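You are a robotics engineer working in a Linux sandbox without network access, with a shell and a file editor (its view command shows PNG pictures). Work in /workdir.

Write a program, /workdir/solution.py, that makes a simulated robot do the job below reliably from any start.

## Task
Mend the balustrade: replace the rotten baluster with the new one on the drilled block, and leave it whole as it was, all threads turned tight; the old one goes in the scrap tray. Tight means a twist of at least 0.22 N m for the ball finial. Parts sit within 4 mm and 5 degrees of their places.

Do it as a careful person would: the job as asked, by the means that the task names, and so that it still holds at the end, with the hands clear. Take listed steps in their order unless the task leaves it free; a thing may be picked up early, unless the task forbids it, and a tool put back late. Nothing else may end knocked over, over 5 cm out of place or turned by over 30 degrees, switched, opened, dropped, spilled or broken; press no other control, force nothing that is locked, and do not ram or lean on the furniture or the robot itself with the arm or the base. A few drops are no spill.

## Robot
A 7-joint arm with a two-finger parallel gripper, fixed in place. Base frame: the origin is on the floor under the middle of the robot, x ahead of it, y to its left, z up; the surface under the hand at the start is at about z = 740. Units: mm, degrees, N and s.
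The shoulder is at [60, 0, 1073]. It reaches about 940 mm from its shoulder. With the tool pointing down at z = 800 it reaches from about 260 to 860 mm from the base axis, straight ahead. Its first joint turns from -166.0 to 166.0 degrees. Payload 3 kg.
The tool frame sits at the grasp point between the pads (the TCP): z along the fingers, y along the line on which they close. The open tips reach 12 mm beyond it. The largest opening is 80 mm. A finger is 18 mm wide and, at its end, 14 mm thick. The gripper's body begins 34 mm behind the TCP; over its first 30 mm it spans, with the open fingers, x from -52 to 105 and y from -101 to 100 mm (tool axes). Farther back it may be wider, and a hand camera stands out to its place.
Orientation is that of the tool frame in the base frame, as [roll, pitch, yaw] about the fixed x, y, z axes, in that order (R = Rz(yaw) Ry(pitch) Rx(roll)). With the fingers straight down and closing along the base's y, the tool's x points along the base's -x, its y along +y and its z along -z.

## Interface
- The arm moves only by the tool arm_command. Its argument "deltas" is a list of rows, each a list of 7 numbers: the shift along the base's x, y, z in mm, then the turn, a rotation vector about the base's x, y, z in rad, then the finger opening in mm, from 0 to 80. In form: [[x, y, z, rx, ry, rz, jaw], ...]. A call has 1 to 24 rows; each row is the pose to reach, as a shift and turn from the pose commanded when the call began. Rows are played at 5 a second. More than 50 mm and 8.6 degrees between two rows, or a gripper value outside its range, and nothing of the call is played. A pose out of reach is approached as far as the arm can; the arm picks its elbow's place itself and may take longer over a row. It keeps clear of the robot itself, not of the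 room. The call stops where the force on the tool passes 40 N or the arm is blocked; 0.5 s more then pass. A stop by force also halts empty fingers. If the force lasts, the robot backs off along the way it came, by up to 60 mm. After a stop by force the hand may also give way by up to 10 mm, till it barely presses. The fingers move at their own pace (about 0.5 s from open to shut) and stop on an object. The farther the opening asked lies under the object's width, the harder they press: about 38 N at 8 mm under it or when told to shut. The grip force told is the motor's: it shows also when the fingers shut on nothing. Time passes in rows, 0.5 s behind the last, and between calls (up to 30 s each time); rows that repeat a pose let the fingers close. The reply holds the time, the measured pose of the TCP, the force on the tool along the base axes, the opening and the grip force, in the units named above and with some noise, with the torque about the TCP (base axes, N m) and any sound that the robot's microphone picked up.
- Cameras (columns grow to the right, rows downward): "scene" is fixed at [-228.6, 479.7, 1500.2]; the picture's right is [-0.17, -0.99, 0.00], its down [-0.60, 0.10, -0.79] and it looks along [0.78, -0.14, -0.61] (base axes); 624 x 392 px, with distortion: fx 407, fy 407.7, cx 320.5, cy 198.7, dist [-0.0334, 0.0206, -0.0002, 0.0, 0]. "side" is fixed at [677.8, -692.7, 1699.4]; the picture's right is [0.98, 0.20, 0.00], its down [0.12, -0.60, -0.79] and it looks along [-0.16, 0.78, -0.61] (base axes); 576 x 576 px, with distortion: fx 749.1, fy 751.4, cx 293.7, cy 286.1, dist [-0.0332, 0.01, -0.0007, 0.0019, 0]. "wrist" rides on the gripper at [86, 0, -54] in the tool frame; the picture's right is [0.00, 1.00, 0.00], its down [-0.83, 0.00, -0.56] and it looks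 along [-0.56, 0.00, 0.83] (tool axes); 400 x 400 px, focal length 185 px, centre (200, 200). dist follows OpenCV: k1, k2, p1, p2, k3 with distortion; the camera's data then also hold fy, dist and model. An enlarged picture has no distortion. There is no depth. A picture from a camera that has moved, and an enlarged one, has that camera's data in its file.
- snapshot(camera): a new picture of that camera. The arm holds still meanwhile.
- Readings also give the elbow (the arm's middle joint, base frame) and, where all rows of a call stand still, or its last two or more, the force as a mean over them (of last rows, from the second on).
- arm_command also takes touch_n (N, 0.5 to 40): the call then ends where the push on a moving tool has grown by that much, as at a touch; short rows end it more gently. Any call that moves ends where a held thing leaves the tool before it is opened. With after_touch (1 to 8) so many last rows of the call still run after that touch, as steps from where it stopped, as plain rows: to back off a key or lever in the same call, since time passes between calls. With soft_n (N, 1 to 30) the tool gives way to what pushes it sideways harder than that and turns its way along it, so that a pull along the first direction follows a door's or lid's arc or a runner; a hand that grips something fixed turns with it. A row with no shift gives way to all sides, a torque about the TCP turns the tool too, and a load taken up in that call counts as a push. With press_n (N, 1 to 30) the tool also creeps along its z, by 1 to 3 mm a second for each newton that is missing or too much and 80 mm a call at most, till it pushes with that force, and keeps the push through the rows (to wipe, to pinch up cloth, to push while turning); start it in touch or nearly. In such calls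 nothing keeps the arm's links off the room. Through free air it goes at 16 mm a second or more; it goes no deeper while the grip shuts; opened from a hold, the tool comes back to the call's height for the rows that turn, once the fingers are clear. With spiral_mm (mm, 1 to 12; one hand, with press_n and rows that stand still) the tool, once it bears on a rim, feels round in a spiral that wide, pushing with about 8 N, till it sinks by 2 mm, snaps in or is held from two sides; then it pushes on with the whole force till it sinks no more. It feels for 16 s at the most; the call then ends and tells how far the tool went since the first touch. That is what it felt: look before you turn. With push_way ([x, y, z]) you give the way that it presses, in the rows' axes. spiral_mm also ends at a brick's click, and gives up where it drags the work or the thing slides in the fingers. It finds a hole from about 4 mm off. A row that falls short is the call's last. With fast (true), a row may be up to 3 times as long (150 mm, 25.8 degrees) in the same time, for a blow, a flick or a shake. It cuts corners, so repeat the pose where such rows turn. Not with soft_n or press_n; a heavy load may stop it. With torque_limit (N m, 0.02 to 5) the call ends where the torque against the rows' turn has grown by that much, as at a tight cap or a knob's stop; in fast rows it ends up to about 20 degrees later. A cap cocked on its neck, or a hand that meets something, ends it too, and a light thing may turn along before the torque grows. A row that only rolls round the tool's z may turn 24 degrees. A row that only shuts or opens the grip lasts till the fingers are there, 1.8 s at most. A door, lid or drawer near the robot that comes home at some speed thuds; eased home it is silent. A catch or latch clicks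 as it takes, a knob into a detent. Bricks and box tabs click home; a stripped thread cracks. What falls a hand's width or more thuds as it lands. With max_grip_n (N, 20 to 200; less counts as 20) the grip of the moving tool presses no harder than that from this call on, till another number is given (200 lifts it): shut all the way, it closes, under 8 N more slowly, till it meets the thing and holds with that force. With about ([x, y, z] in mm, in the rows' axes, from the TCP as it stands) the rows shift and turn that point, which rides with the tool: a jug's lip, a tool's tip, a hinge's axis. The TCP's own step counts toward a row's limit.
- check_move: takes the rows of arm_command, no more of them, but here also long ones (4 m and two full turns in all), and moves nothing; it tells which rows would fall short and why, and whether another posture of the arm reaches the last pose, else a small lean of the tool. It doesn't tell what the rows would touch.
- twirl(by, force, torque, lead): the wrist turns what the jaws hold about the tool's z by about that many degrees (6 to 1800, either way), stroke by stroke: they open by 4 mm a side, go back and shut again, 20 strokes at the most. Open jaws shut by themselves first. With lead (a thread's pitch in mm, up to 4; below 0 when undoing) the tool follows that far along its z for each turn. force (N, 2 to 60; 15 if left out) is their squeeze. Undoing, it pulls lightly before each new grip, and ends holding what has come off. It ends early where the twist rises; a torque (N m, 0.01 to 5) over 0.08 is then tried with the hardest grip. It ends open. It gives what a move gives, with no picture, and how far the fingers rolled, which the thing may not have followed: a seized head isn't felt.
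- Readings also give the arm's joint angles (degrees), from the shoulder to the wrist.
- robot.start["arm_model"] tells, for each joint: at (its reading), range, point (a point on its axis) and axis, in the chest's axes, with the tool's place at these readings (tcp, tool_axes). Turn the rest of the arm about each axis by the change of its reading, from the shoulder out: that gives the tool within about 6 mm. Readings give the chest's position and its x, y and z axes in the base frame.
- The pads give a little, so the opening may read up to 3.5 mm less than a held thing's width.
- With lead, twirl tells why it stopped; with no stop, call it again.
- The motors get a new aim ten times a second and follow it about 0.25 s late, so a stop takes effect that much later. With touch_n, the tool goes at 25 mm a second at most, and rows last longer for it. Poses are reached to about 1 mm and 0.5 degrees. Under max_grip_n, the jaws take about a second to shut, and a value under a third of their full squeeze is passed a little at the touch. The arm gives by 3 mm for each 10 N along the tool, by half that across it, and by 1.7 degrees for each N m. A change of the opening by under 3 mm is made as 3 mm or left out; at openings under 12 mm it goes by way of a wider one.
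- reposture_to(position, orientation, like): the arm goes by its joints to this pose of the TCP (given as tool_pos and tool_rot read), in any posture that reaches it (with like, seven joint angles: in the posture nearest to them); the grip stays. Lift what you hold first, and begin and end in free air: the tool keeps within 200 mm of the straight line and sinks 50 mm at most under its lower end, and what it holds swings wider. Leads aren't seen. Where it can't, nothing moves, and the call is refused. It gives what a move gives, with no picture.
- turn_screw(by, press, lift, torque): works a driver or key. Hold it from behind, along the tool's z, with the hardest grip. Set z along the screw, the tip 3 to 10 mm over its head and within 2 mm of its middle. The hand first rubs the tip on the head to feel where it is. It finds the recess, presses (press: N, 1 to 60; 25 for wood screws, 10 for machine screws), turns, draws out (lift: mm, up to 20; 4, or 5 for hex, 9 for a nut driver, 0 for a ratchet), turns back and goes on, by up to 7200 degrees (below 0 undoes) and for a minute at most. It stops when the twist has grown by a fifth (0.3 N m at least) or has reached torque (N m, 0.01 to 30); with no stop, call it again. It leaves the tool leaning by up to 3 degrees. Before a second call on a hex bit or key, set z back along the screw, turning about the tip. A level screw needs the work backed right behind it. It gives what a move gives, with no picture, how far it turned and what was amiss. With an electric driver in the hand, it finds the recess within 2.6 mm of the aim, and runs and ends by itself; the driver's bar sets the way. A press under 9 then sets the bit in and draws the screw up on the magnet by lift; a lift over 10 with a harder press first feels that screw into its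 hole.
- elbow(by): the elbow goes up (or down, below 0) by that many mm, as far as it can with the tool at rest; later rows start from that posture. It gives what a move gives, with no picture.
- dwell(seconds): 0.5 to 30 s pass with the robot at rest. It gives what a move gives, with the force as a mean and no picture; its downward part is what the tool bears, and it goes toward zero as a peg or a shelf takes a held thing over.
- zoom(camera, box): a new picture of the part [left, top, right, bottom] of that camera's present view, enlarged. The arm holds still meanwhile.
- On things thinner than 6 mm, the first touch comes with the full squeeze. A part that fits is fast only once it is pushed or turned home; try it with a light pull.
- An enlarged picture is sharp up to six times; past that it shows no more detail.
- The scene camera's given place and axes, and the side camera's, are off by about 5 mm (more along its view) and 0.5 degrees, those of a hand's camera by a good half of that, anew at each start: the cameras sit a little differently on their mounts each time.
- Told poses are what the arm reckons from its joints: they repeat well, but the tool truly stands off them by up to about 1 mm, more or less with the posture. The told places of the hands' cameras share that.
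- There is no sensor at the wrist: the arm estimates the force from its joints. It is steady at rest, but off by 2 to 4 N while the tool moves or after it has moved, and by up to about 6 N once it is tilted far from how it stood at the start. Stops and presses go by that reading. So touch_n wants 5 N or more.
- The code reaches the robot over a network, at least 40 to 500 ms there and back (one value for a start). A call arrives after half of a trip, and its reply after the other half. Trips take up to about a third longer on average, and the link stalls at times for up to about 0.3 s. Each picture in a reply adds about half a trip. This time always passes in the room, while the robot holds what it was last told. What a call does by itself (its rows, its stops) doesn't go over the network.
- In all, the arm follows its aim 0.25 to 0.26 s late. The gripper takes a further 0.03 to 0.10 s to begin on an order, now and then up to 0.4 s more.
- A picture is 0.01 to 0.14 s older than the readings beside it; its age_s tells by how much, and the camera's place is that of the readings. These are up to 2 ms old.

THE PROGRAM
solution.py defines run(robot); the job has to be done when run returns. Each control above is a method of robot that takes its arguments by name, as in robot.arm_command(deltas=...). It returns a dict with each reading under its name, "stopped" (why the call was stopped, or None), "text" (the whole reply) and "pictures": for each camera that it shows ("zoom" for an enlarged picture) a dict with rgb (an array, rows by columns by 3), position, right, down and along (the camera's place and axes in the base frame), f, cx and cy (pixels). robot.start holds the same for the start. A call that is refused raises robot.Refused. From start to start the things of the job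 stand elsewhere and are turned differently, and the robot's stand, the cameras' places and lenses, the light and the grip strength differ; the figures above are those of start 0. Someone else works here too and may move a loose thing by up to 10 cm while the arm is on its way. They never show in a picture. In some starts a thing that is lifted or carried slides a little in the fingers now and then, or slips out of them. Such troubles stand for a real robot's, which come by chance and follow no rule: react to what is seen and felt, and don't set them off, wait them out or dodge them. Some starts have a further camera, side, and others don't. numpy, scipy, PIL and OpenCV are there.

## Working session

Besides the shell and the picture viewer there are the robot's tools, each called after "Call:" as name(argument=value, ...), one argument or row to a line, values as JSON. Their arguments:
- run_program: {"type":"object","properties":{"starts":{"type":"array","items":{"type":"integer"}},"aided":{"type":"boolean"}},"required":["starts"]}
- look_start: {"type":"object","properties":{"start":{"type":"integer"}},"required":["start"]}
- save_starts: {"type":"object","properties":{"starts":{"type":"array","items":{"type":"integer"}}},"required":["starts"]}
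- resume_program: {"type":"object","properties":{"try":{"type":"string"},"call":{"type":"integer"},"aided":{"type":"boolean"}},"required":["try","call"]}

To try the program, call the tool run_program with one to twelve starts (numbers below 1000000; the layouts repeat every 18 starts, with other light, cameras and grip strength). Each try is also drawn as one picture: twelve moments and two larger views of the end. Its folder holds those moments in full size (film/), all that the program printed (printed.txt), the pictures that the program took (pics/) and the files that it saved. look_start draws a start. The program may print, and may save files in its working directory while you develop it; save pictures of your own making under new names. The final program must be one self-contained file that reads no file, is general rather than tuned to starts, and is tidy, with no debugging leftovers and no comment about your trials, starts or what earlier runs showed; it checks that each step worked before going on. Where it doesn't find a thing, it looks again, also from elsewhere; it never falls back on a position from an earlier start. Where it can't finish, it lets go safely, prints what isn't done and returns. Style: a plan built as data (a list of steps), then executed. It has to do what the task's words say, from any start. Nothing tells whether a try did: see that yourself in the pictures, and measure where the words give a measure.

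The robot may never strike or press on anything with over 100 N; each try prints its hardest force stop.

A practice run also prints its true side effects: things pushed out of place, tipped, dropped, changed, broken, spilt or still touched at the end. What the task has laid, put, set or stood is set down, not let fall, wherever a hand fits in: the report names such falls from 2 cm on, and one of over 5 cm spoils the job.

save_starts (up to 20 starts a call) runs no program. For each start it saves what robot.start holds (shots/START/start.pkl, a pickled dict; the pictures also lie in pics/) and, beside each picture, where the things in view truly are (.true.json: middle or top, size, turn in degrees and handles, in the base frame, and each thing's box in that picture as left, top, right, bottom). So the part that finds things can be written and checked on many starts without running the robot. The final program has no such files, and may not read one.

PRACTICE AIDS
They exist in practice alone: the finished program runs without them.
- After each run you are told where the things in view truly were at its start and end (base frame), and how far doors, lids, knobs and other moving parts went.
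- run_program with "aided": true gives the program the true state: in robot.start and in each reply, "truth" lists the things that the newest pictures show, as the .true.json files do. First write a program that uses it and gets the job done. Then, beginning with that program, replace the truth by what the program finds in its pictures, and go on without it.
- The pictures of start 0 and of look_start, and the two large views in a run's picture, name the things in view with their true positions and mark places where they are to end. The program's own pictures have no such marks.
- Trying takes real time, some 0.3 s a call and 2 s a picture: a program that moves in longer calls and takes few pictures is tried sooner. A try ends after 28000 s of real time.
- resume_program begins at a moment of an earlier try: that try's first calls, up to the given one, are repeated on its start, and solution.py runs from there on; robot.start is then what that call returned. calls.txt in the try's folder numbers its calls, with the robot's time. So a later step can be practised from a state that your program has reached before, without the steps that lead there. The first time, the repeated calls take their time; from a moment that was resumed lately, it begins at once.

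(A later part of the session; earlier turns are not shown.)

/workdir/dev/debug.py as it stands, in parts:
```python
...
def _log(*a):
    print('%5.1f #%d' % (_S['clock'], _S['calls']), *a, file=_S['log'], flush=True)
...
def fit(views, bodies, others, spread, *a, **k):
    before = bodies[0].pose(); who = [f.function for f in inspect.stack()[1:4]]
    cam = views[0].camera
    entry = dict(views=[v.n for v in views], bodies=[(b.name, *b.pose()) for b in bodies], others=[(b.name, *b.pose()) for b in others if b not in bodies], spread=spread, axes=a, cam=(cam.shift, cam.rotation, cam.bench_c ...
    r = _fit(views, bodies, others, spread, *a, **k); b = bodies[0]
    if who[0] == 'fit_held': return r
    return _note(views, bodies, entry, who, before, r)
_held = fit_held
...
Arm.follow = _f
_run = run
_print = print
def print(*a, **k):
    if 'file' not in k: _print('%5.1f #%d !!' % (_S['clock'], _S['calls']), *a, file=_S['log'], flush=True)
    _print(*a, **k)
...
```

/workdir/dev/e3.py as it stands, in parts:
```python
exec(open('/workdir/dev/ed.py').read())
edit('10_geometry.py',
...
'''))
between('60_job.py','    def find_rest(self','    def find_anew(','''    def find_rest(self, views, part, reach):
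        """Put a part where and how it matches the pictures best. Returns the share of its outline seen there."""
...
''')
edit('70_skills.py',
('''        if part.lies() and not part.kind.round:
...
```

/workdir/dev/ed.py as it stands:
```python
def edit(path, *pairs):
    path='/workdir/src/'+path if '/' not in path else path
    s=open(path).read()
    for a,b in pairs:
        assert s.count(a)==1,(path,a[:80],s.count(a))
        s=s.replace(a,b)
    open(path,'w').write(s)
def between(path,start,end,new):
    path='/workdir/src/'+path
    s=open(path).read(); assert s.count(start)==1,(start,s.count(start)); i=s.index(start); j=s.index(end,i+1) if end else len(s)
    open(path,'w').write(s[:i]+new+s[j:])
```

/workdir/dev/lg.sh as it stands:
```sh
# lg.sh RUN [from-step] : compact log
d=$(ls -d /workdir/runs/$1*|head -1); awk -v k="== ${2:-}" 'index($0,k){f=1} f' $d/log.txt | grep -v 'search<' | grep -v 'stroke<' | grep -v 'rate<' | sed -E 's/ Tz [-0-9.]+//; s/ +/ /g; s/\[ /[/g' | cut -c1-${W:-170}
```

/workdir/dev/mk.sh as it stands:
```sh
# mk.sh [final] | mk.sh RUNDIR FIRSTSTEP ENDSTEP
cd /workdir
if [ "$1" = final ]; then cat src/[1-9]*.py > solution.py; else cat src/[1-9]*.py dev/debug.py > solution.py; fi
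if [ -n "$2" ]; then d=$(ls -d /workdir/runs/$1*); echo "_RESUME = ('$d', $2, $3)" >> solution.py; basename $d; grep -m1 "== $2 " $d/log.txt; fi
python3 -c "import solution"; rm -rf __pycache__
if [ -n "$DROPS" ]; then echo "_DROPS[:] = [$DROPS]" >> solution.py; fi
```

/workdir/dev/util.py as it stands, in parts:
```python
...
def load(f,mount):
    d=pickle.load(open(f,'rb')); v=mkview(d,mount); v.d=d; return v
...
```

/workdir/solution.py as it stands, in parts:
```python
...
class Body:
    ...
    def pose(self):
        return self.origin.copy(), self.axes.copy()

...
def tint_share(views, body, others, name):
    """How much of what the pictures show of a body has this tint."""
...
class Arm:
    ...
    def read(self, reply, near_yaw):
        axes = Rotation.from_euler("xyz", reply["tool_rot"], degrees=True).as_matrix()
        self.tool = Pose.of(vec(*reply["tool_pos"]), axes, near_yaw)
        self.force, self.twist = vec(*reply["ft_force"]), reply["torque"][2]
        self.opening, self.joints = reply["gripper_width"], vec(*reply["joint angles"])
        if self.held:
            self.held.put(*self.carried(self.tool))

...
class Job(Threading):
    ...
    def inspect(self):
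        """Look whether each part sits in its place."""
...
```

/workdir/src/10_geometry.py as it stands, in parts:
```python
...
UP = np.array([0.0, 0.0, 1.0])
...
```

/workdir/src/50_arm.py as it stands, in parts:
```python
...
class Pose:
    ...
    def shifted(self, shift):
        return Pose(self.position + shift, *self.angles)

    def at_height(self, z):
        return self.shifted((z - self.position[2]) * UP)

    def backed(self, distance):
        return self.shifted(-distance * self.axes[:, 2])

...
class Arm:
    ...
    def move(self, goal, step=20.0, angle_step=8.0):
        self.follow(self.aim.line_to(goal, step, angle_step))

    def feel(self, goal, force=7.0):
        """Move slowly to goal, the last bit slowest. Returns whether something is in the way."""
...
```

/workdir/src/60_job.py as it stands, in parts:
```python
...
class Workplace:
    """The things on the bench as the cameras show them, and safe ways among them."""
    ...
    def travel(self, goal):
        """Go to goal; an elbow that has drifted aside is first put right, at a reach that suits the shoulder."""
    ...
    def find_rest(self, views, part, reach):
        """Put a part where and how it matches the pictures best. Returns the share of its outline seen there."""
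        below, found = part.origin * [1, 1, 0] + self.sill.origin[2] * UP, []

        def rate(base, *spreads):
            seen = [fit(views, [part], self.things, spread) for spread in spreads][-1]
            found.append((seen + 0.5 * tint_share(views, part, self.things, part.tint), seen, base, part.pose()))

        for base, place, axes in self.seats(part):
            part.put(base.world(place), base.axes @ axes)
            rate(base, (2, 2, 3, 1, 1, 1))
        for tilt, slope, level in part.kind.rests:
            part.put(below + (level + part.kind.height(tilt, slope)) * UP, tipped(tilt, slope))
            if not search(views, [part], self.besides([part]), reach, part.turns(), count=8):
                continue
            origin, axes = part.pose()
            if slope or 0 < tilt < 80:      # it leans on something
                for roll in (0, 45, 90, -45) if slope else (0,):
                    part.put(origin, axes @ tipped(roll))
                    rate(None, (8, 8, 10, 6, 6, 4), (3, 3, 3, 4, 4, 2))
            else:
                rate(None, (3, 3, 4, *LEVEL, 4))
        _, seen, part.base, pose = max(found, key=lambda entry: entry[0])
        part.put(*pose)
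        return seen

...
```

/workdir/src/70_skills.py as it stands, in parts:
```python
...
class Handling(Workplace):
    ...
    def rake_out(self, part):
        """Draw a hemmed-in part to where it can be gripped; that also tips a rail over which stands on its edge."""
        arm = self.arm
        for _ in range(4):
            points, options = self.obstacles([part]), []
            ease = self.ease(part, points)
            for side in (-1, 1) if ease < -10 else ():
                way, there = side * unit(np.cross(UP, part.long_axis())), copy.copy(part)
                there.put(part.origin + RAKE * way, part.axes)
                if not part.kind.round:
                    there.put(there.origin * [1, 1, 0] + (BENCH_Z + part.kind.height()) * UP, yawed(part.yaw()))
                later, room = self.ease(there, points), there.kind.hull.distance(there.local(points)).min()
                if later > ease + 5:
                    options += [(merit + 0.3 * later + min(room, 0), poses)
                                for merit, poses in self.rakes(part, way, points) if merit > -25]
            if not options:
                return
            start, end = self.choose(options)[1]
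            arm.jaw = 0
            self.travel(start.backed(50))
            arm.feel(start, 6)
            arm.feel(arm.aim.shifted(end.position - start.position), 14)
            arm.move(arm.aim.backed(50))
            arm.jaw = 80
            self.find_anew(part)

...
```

```bash
cd /workdir && python3 - <<'E'
exec(open('/workdir/dev/ed.py').read())
edit('60_job.py',
('''        def rate(base, *spreads):
            seen = [fit(views, [part], self.things, spread) for spread in spreads][-1]
            found.append((seen + 0.5 * tint_share(views, part, self.things, part.tint), seen, base, part.pose()))
''','''        def rate(base, spread, doubt=0.0):
            seen = fit(views, [part], self.things, spread)
            merit = seen + 0.5 * tint_share(views, part, self.things, part.tint) - doubt
            found.append((merit, seen, base, part.pose()))
'''),
('''                    rate(None, (8, 8, 10, 6, 6, 4), (3, 3, 3, 4, 4, 2))
''','''                    fit(views, [part], self.things, (8, 8, 10, 6, 6, 4))
                    rate(None, (3, 3, 3, 4, 4, 2), doubt=0.08)
'''))
edit('/workdir/dev/debug.py',
("_run = run\n","""_choose = Workplace.choose
def _c(self, options):
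    r = _choose(self, options); _log('   choose', inspect.stack()[1].function, '%.0f' % r[0], r[1][0].angles); return r
Workplace.choose = _c
_run = run
"""),
("    if who[0] == 'fit_held': return r\n","    if who[0] in ('fit_held', 'search', 'find_rest'): return r\n"))
E
for r in 39 40 43; do grep -A3 'dropped handrail' runs/039_start$r*/log.txt | cut -c1-70; done; sh dev/mk.sh 039_start39 4 6; echo "_LOST='handrail'" >> solution.py
```

```text
338.5 #157 !! lift the handrail off: dropped handrail at [ 423.  432. 
341.3 #158    hop<travel<look_from_above 10  [ 318.8  412.7 1160.3] F 
344.9 #160    hop<travel<look_from_above 12  [ 440.6  327.7 1160.2] F 
344.9 #161 fit133 confirm<find_anew v28 sill 6 0.63 [468.6 555.6 740.8
482.7 #245 !! put the handrail back: dropped handrail at [ 594. -368. 
483.7 #246    recover<attempt<<genexpr> 1  [ 594.5 -368.5  994.9] F [ 
485.1 #247    move<recover<attempt 4  [ 594.4 -368.4 1039.7] F [1.8 1.
489.6 #248    hop<travel<look_from_above 19  [ 565.6 -267.3 1160.2] F 
762.3 #369 !! put the handrail back: dropped handrail at [ 583.  498. 
764.8 #370    hop<travel<look_from_above 9  [ 479.6  491.3 1159.6] F [
768.3 #372    hop<travel<look_from_above 12  [ 590.8  393.  1159.3] F 
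768.3 #373 fit244 confirm<find_anew v77 sill 6 0.59 [596.1 499.9 739.5
039_start39
315.2 #145 == 4 lift the handrail off
```

Call:
resume_program(
  try="039_start39",
  call=157,
  aided=true,
)

```text
start 39: the program ran to its end; ended at 706 s after 108 calls; force stops 0; side effects: none; picture: runs/040_start39/film.png
truly, at the start (base frame, mm): balustrade sill middle [467.0, 552.0, 846.0], turned -32.0 degrees; baluster middle [398.0, 595.0, 841.0], turned -32.0 degrees; baluster middle [246.0, 514.0, 829.0], turned -65.0 degrees; baluster middle [489.0, 538.0, 841.0], turned -32.0 degrees; baluster middle [535.0, 509.0, 841.0], turned -32.0 degrees; drilled rail middle [467.0, 552.0, 913.0], turned -32.0 degrees; handrail middle [467.0, 552.0, 931.0], turned -32.0 degrees; ball finial middle [352.0, 623.0, 965.0], turned -32.0 degrees; ball finial middle [581.0, 480.0, 965.0], turned -32.0 degrees; rotten baluster middle [444.0, 566.0, 841.0], turned -32.0 degrees; scrap tray top [79.0, 720.0, 744.0], turned 138.0 degrees; drilled block middle [246.0, 514.0, 752.0], turned -65.0 degrees
truly, at the end (base frame, mm): balustrade sill middle [467.0, 554.0, 846.0], turned -31.0 degrees; baluster middle [398.0, 596.0, 841.0], turned -31.0 degrees; baluster middle [246.0, 514.0, 829.0], turned -65.0 degrees; baluster middle [490.0, 539.0, 841.0], turned -31.0 degrees; baluster middle [536.0, 511.0, 841.0], turned -31.0 degrees; drilled rail middle [80.0, 510.0, 747.0], turned 138.0 degrees; handrail middle [400.0, 368.0, 751.0], turned -173.0 degrees; ball finial middle [298.0, 645.0, 763.0], turned 45.0 degrees; ball finial middle [339.0, 270.0, 763.0], turned 21.0 degrees; rotten baluster middle [444.0, 568.0, 841.0], turned -31.0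 degrees; scrap tray top [79.0, 720.0, 744.0], turned 138.0 degrees; drilled block middle [246.0, 514.0, 752.0], turned -65.0 degrees; scrap tray middle [79.0, 720.0, 755.0], turned 138.0 degrees
The balustrade is mended.
```

```bash
cd /workdir && W=150 sh dev/lg.sh 040 4 | sed 's/ J .*//' | grep -v look_from | head -24; sh dev/mk.sh 039_start40 10 11; echo "_LOST='handrail'" >> solution.py
```

```text
367.8 #156 == 4 lift the handrail off
367.8 #157 choose rake_out 7 [133.2 0. 0. ]
392.2 #158 hop<travel<rake_out 8 [389.8 516.7 948. ] F [-1. -0.9 1.5] w 0.0
395.5 #159 rake_out<take<take_off_rail 10 {'touch_n': 6} [390.5 516.3 898.3] F [-0.4 0.8 2.5] w 0.0
399.4 #160 rake_out<take<take_off_rail 12 {'touch_n': 14} [434.6 468.8 898.6] F [-1.2 0.1 2.2] w 0.0
400.7 #161 move<rake_out<take 3 [434.9 468.6 948.5] F [0.3 0.8 -0.2] w 0.0
408.1 #165 fit113 confirm<find_anew v7 sill 6 0.71 [468.5 555.3 741.3] yaw 148.3 tilt 0.1 d [0.6 0.1 0.5] true [466.0, 553.0, 846.0] -32.0 0
431.2 #172 choose rake_out 7 [120. 12. 0.]
457.0 #173 hop<travel<rake_out 10 [385.6 441.7 907.7] F [-0.4 -0.8 1.1] w 0.0
459.1 #174 rake_out<take<take_off_rail 10 {'touch_n': 6} [382.7 446.9 885.1] F [0.4 0.7 3.8] w 0.0 stopped in row 5: the force on the tool changed by 
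460.4 #175 rake_out<take<take_off_rail 7 {'touch_n': 6} [382.7 446.5 884.8] F [-0.7 0.3 2.7] w 0.0 stopped in row 2: the force on the tool changed by 
464.3 #176 rake_out<take<take_off_rail 12 {'touch_n': 14} [415.6 390.2 883.7] F [-1.8 1. 1.1] w 0.0
465.7 #177 move<rake_out<take 3 [419.9 380.7 932.8] F [-0.7 0.1 -0.4] w 0.0
472.8 #181 fit226 confirm<find_anew v12 sill 6 0.81 [468.5 555.3 741.6] yaw 148.2 tilt 0.1 d [-0. -0. 0.2] true [466.0, 553.0, 846.0] -32.0 0
495.4 #188 choose rake_out 6 [119.1 12. 0. ]
519.0 #189 hop<travel<rake_out 10 [387.7 439.6 907.3] F [-0.2 0.5 2.3] w 0.0
521.0 #190 rake_out<take<take_off_rail 10 {'touch_n': 6} [385.5 444.5 886.5] F [-3. 0.8 1.6] w 0.0 stopped in row 5: the force on the tool changed by 
522.2 #191 rake_out<take<take_off_rail 7 {'touch_n': 6} [385.1 444. 886.4] F [-1. 0.8 2.7] w 0.0 stopped in row 2: the force on the tool changed by as
526.6 #192 rake_out<take<take_off_rail 12 {'touch_n': 14} [417.3 387.2 885.8] F [0. 1.9 1.1] w 0.0
528.0 #193 move<rake_out<take 3 [422.9 377.4 934.2] F [-2.4 1.5 0.4] w 0.0
535.1 #197 fit339 confirm<find_anew v17 sill 6 0.77 [468.6 555.1 741.7] yaw 148.2 tilt 0.1 d [0.1 -0.2 0.1] true [466.0, 553.0, 846.0] -32.0 0
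557.7 #204 choose rake_out 6 [118.9 12. 0. ]
583.7 #205 hop<travel<rake_out 10 [388.4 439.1 906.9] F [0.4 0.7 1.1] w 0.0
585.9 #206 rake_out<take<take_off_rail 10 {'touch_n': 6} [385.5 444.5 884. ] F [-0.5 1.2 0.2] w 0.0 stopped in row 5: the force on the tool changed by
039_start40
461.1 #231 == 10 put the handrail back
```

Call:
resume_program(
  try="039_start40",
  call=247,
  aided=true,
)

```text
start 40: the program ran to its end; ended at 676 s after 58 calls; force stops 0; side effects: none; picture: runs/041_start40/film.png
truly, at the start (base frame, mm): balustrade sill middle [582.0, -368.0, 846.0], turned -81.0 degrees; baluster middle [570.0, -288.0, 841.0], turned -81.0 degrees; baluster middle [380.0, -298.0, 829.0], turned -53.0 degrees; baluster middle [586.0, -395.0, 841.0], turned -81.0 degrees; baluster middle [594.0, -448.0, 841.0], turned -81.0 degrees; drilled rail middle [582.0, -368.0, 913.0], turned -81.0 degrees; handrail middle [582.0, -368.0, 931.0], turned -81.0 degrees; ball finial middle [562.0, -235.0, 965.0], turned -81.0 degrees; ball finial middle [602.0, -502.0, 965.0], turned -81.0 degrees; rotten baluster middle [578.0, -342.0, 841.0], turned -81.0 degrees; scrap tray top [458.0, 150.0, 744.0], turned -90.0 degrees
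truly, at the end (base frame, mm): 
put the handrail back: the handrail is out of reach
put the handrail back: the handrail is out of reach
put the handrail back: the handrail is out of reach
put the handrail back: the handrail is out of reach
Not done: put the handrail back
```

```bash
cd /workdir && W=150 sh dev/lg.sh 041 10 | sed 's/ J .*//' | grep -v look_from | head -24; sh dev/mk.sh 039_start43 10 11; echo "_LOST='handrail'" >> solution.py
```

```text
516.2 #243 == 10 put the handrail back
516.2 #244 choose reach_for 17 [-82.2 1.3 0.1]
537.6 #245 hop<travel<reach_for 24 [575.4 -320.7 1085.4] F [0.9 0.6 1.7] w 74.0
537.6 #246 fit113 confirm<locate v6 sill 7 0.31 [587.3 -373.4 739. ] yaw 100.7 tilt 0.0 d [2.9 -1.8 -0.1] true [583.0, -370.0, 846.0] -81.0 0
556.4 #257 fit114 confirm<find_anew v12 sill 6 0.68 [583.7 -371.3 739.3] yaw 98.8 tilt 0.0 d [-0.7 0.3 0.2] true [583.0, -370.0, 846.0] -81.0 0
577.5 #264 check hes the last pose from here; it does with the tool turned by [-11.0, -21.0, 19.0] degrees about the base axes)
577.5 #265 check hes the last pose from here; it does with the tool turned by [-11.0, -21.0, 19.0] degrees about the base axes)
577.5 #265 choose reach_for -306 [-117. 38.4 -39.5]
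577.5 #265 !! put the handrail back: the handrail is out of reach
577.5 #265 == 10 put the handrail back
577.5 #266 choose rake_out -10 [-27. 0. 0.]
606.5 #267 hop<travel<rake_out 16 [579.7 -418.4 1003.4] F [2.2 0.3 -0.5] w 0.0
609.6 #268 rake_out<take<put_rail_back 10 {'touch_n': 6} [579.6 -418.7 952.9] F [1.1 0. -0.4] w 0.0
611.4 #269 rake_out<take<put_rail_back 12 {'touch_n': 14} [598.5 -426. 955.9] F [0.7 2.2 0.7] w 0.0 stopped in row 4: the force on the tool changed by
612.8 #270 rake_out<take<put_rail_back 9 {'touch_n': 14} [609.3 -428.6 959.6] F [1.2 1.3 1.6] w 0.0 stopped in row 3: the force on the tool changed by
615.3 #271 rake_out<take<put_rail_back 8 {'touch_n': 14} [637.6 -447.2 952.9] F [1.7 1. 1. ] w 0.0
616.5 #272 move<rake_out<take 3 [637.8 -447.6 1003.3] F [1.5 1.7 0. ] w 0.0
622.9 #276 fit227 confirm<find_anew v17 sill 6 0.73 [584.2 -374. 739.3] yaw 99.3 tilt 0.0 d [0.5 -2.6 0. ] 
644.6 #283 check nd (1 is at the shoulder); short by 2.0 mm and 77.0 degrees; no clear posture reaches the last pose from here)
644.6 #284 check 16: the arm is stretched; short by 10.0 mm and 0.0 degrees; no clear posture reaches the last pose from here)
644.6 #284 choose reach_for -221 [-97.1 0.1 0.5]
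644.6 #284 !! put the handrail back: the handrail is out of reach
644.6 #284 == 10 put the handrail back
644.6 #285 check nd (1 is at the shoulder); short by 2.0 mm and 77.0 degrees; no clear posture reaches the last pose from here)
039_start43
742.6 #358 == 10 put the handrail back
```

Call:
resume_program(
  try="039_start43",
  call=369,
  aided=true,
)

```text
start 43: the program ran to its end; ended at 843 s after 32 calls; force stops 0; side effects: none; picture: runs/042_start43/film.png
truly, at the start (base frame, mm): balustrade sill middle [600.0, 488.0, 846.0], turned -70.0 degrees; baluster middle [573.0, 565.0, 841.0], turned -70.0 degrees; baluster middle [358.0, 276.0, 829.0], turned -29.0 degrees; baluster middle [609.0, 463.0, 841.0], turned -70.0 degrees; baluster middle [627.0, 412.0, 841.0], turned -70.0 degrees; drilled rail middle [600.0, 488.0, 913.0], turned -70.0 degrees; handrail middle [600.0, 488.0, 931.0], turned -70.0 degrees; ball finial middle [555.0, 615.0, 965.0], turned -70.0 degrees; ball finial middle [645.0, 361.0, 965.0], turned -70.0 degrees; rotten baluster middle [591.0, 514.0, 841.0], turned -70.0 degrees; scrap tray top [41.0, 677.0, 744.0], turned -45.0 degrees; cramp wedge middle [600.0, 6.0, 752.0], turned 45.0 degrees
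truly, at the end (base frame, mm): balustrade sill middle [596.0, 498.0, 846.0], turned -75.0 degrees; baluster middle [574.0, 576.0, 841.0], turned -75.0 degrees; baluster middle [589.0, 525.0, 841.0], turned 60.0 degrees; baluster middle [603.0, 472.0, 841.0], turned -75.0 degrees; baluster middle [617.0, 420.0, 841.0], turned -75.0 degrees; drilled rail middle [596.0, 498.0, 913.0], turned -74.0 degrees; handrail middle [596.0, 498.0, 931.0], turned -75.0 degrees; ball finial middle [261.0, 610.0, 763.0], turned 66.0 degrees; ball finial middle [540.0, 129.0, 763.0], turned -126.0 degrees; rotten baluster middle [35.0, 673.0, 757.0], turned 135.0 degrees; scrap tray top [41.0, 678.0, 744.0], turned -45.0 degrees; drilled block middle [358.0, 276.0, 752.0], turned -29.0 degrees
The balustrade is mended.
```

```bash
cd /workdir && python3 - <<'E'
exec(open('/workdir/dev/ed.py').read())
edit('70_skills.py',
('if ease < -10 else','if ease < -25 else'),
('''            self.travel(start.backed(50))
            arm.feel(start, 6)
            arm.feel(arm.aim.shifted(end.position - start.position), 14)
            arm.move(arm.aim.backed(50))
''','''            self.travel(start.shifted(45 * UP))
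            arm.feel(start, 6)
            arm.feel(end.at_height(max(end.position[2], arm.aim.position[2] - 3)), 16)
            arm.move(arm.aim.shifted(45 * UP))
'''))
E
cat > solution.py <<'E'
def run(robot):
    z=[0]*6
    for lim in (200,150,199,60,200):
        for a,b in ((52,24),(52,24)):
            r0=robot.arm_command(deltas=[z+[a]])
            r=robot.arm_command(deltas=[z+[b]],max_grip_n=lim)
            print(lim,round(r['clock']-r0['clock'],2),r['gripper_width'],r['gripper_force'])
        r0=robot.arm_command(deltas=[z+[80]])
        r=robot.arm_command(deltas=[z+[0]],max_grip_n=lim)
        print(lim,'full',round(r['clock']-r0['clock'],2),r['gripper_width'],r['gripper_force'])
E
```

```text
(no output)
```

Call:
resume_program(
  try="034_start32",
  call=1,
  aided=true,
)

```text
start 32: the program ran to its end; ended at 43 s after 30 calls; force stops 0; side effects: none; picture: runs/043_start32/film.png
truly, at the start (base frame, mm): balustrade sill middle [536.0, 243.0, 846.0], turned 4.0 degrees; baluster middle [456.0, 237.0, 841.0], turned 4.0 degrees; baluster middle [675.0, -28.0, 829.0], turned -70.0 degrees; baluster middle [563.0, 245.0, 841.0], turned 4.0 degrees; baluster middle [617.0, 249.0, 841.0], turned 4.0 degrees; drilled rail middle [536.0, 243.0, 913.0], turned 4.0 degrees; handrail middle [536.0, 243.0, 931.0], turned 4.0 degrees; ball finial middle [402.0, 233.0, 965.0], turned 4.0 degrees; ball finial middle [671.0, 253.0, 965.0], turned 4.0 degrees; rotten baluster middle [510.0, 241.0, 841.0], turned 4.0 degrees; scrap tray top [324.0, 465.0, 744.0], turned -45.0 degrees
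truly, at the end (base frame, mm): balustrade sill middle [536.0, 243.0, 846.0], turned 4.0 degrees; baluster middle [456.0, 237.0, 841.0], turned 4.0 degrees; baluster middle [675.0, -28.0, 829.0], turned -70.0 degrees; baluster middle [563.0, 245.0, 841.0], turned 4.0 degrees; baluster middle [617.0, 249.0, 841.0], turned 4.0 degrees; drilled rail middle [536.0, 243.0, 913.0], turned 4.0 degrees; handrail middle [536.0, 243.0, 931.0], turned 4.0 degrees; ball finial middle [402.0, 233.0, 965.0], turned 4.0 degrees; ball finial middle [671.0, 253.0, 965.0], turned 4.0 degrees; rotten baluster middle [510.0, 241.0, 841.0], turned 4.0 degrees; scrap tray top [324.0, 465.0, 744.0], turned -45.0 degrees
200 1.1 23.9 0.0
200 1.0 23.9 0.0
200 full 1.3 0.0 29.0
150 1.0 23.9 0.1
150 1.1 23.9 0.0
150 full 1.3 0.0 26.8
199 1.1 23.9 0.1
199 1.1 23.9 0.0
199 full 1.3 0.0 27.7
60 1.1 23.7 0.0
60 1.0 23.7 0.0
60 full 1.3 0.0 30.0
200 1.1 23.9 0.0
200 1.1 23.9 0.1
200 full 1.3 0.0 30.2
```

```bash
cd /workdir && sh dev/mk.sh final; ls src; head -22 solution.py; awk 'length>120{print FILENAME":"FNR": "$0}' src/*.py; python3 -m pyflakes solution.py 2>&1 | head; python3 - <<'E'
import ast,re
s=open('/workdir/solution.py').read(); t=ast.parse(s)
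names=set()
for n in ast.walk(t):
    if isinstance(n,(ast.FunctionDef,ast.ClassDef)): names.add(n.name)
    if isinstance(n,ast.Name) and isinstance(n.ctx,ast.Store): names.add(n.id)
    if isinstance(n,ast.Attribute) and isinstance(n.ctx,ast.Store): names.add(n.attr)
print([n for n in names if len(re.findall(r'\b'+n+r'\b',s))<2])
E
```

```text
10_geometry.py
20_parts.py
30_vision.py
40_search.py
50_arm.py
60_job.py
70_skills.py
90_plan.py
import copy
import functools
import itertools
import math

import cv2
import numpy as np
from scipy import ndimage
from scipy.spatial import cKDTree
from scipy.spatial.transform import Rotation

# ---------------------------------------------------------------- geometry

UP = np.array([0.0, 0.0, 1.0])
TOOL_DOWN = np.diag([-1.0, 1.0, -1.0])
SHOULDER = np.array([60.0, 0.0, 1073.0])
BENCH_Z = 740.0


def vec(*xyz):
    return np.array(xyz, float)

src/50_arm.py:96:             Body("wrist", [Box((-130, -125, -60), (55, 125, 55))], wrist, np.c_[inward, np.cross(along, inward), along]),
src/60_job.py:48:         return arm_bodies(pose, opening) + ([Body(held.name, [held.kind.hull], *self.arm.carried(pose))] if held else [])
src/60_job.py:181:         return [(self.sill, home + (a + b) / 2 * UP, turn([0, (a - b) / np.ptp(STUD_X), 0])) for a in ends for b in ends]
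src/70_skills.py:218:                 worth = min(worth, max(self.worth(grip, points) for grip in self.grips(there) if there.is_righted_by(grip)))
src/90_plan.py:27:             self.look_from_above(self.sill.origin + 60 * UP + 60 * heading(azimuth(self.sill.origin) + twist), 320, twist)
python3.13: No module named pyflakes
[]
```

```bash
cd /workdir && ls runs/037_start48*/film; python3 - <<'E'
import pickle,glob
S=set()
for f in glob.glob('/workdir/shots/*/start.pkl'):
    d=pickle.load(open(f,'rb')); S.add((tuple(d['chest position']),tuple(d['tool_pos']),tuple(d['pictures'])))
for s in sorted(S)[::4]: print(s)
print(len(S), {round(s[0][2]) for s in S})
import cv2
im=cv2.imread(glob.glob('/workdir/runs/037_start48*')[0]+'/film.png'); print(im.shape)
h=im.shape[0]; cv2.imwrite('/workdir/dev/m.png',im[int(h*.5):])
E
```

```text
00_0s.png
01_27s.png
02_74s.png
03_104s.png
04_154s.png
05_192s.png
06_273s.png
07_340s.png
08_477s.png
09_592s.png
10_768s.png
11_842s.png
((-0.1, -0.1, 1073.1), (288.6, 298.6, 1191.2), ('scene', 'wrist', 'side'))
((-0.1, 0.2, 1073.0), (452.2, -176.4, 1145.2), ('scene', 'wrist', 'side'))
((-0.0, -0.0, 1073.2), (531.7, -125.1, 1179.0), ('scene', 'wrist', 'side'))
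((0.1, -0.1, 1073.1), (341.9, 256.6, 1134.4), ('scene', 'wrist', 'side'))
((0.2, -0.0, 1073.1), (407.6, 263.1, 1231.2), ('scene', 'wrist', 'side'))
18 {1073}
(1000, 1280, 3)
```

View /workdir/dev/m.png

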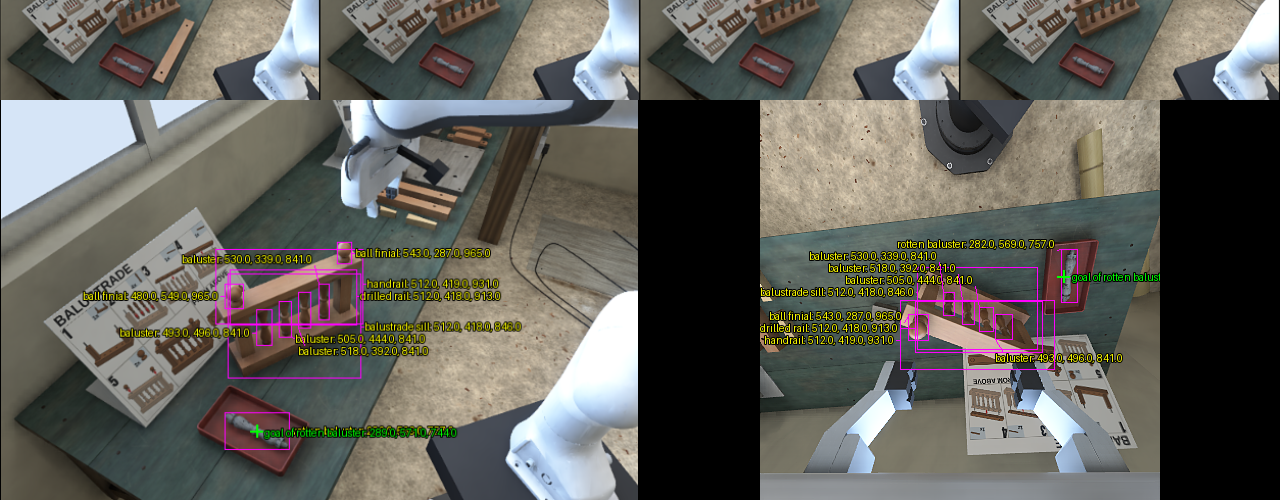

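```bash
cd /workdir && ls && ls src dev && wc -l src/*.py solution.py && cat dev/mk.sh
```

```text
dev
pics
runs
shots
solution.py
src
start0
dev:
base.py
c1.py
col.py
col2.py
debug.py
drift.sh
e1.py
e2.py
e3.py
e4.py
e5.py
e6.py
e7.py
e8.py
ed.py
f1.py
g1.py
g2.py
g2.txt
lg.sh
m.png
m1.png
mk.sh
mont.py
p1.py
r1.py
r2.py
refit.py
reg.py
reg_A.pkl
reg_B.pkl
reg_C30.pkl
reg_C60.pkl
regsum.py
replay.py
s1.py
s2.py
sc0.png
sc1.png
sc2.png
src_v1
src_v2
st.py
sum.sh
t1.py
t42.py
t_rake.py
t_rest.py
top.py
util.py
vf.py
vm.py
why.py
wr.png
x1.py
x2.py
x3.py
x4.py
x5.py
x_arc.py
x_held.py

src:
10_geometry.py
20_parts.py
30_vision.py
40_search.py
50_arm.py
60_job.py
70_skills.py
90_plan.py
   260 src/10_geometry.py
   109 src/20_parts.py
   214 src/30_vision.py
   125 src/40_search.py
   265 src/50_arm.py
   278 src/60_job.py
   491 src/70_skills.py
   178 src/90_plan.py
  1920 solution.py
  3840 total
# mk.sh [final] | mk.sh RUNDIR FIRSTSTEP ENDSTEP
cd /workdir
if [ "$1" = final ]; then cat src/[1-9]*.py > solution.py; else cat src/[1-9]*.py dev/debug.py > solution.py; fi
if [ -n "$2" ]; then d=$(ls -d /workdir/runs/$1*); echo "_RESUME = ('$d', $2, $3)" >> solution.py; basename $d; grep -m1 "== $2 " $d/log.txt; fi
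python3 -c "import solution"; rm -rf __pycache__
if [ -n "$DROPS" ]; then echo "_DROPS[:] = [$DROPS]" >> solution.py; fi
```

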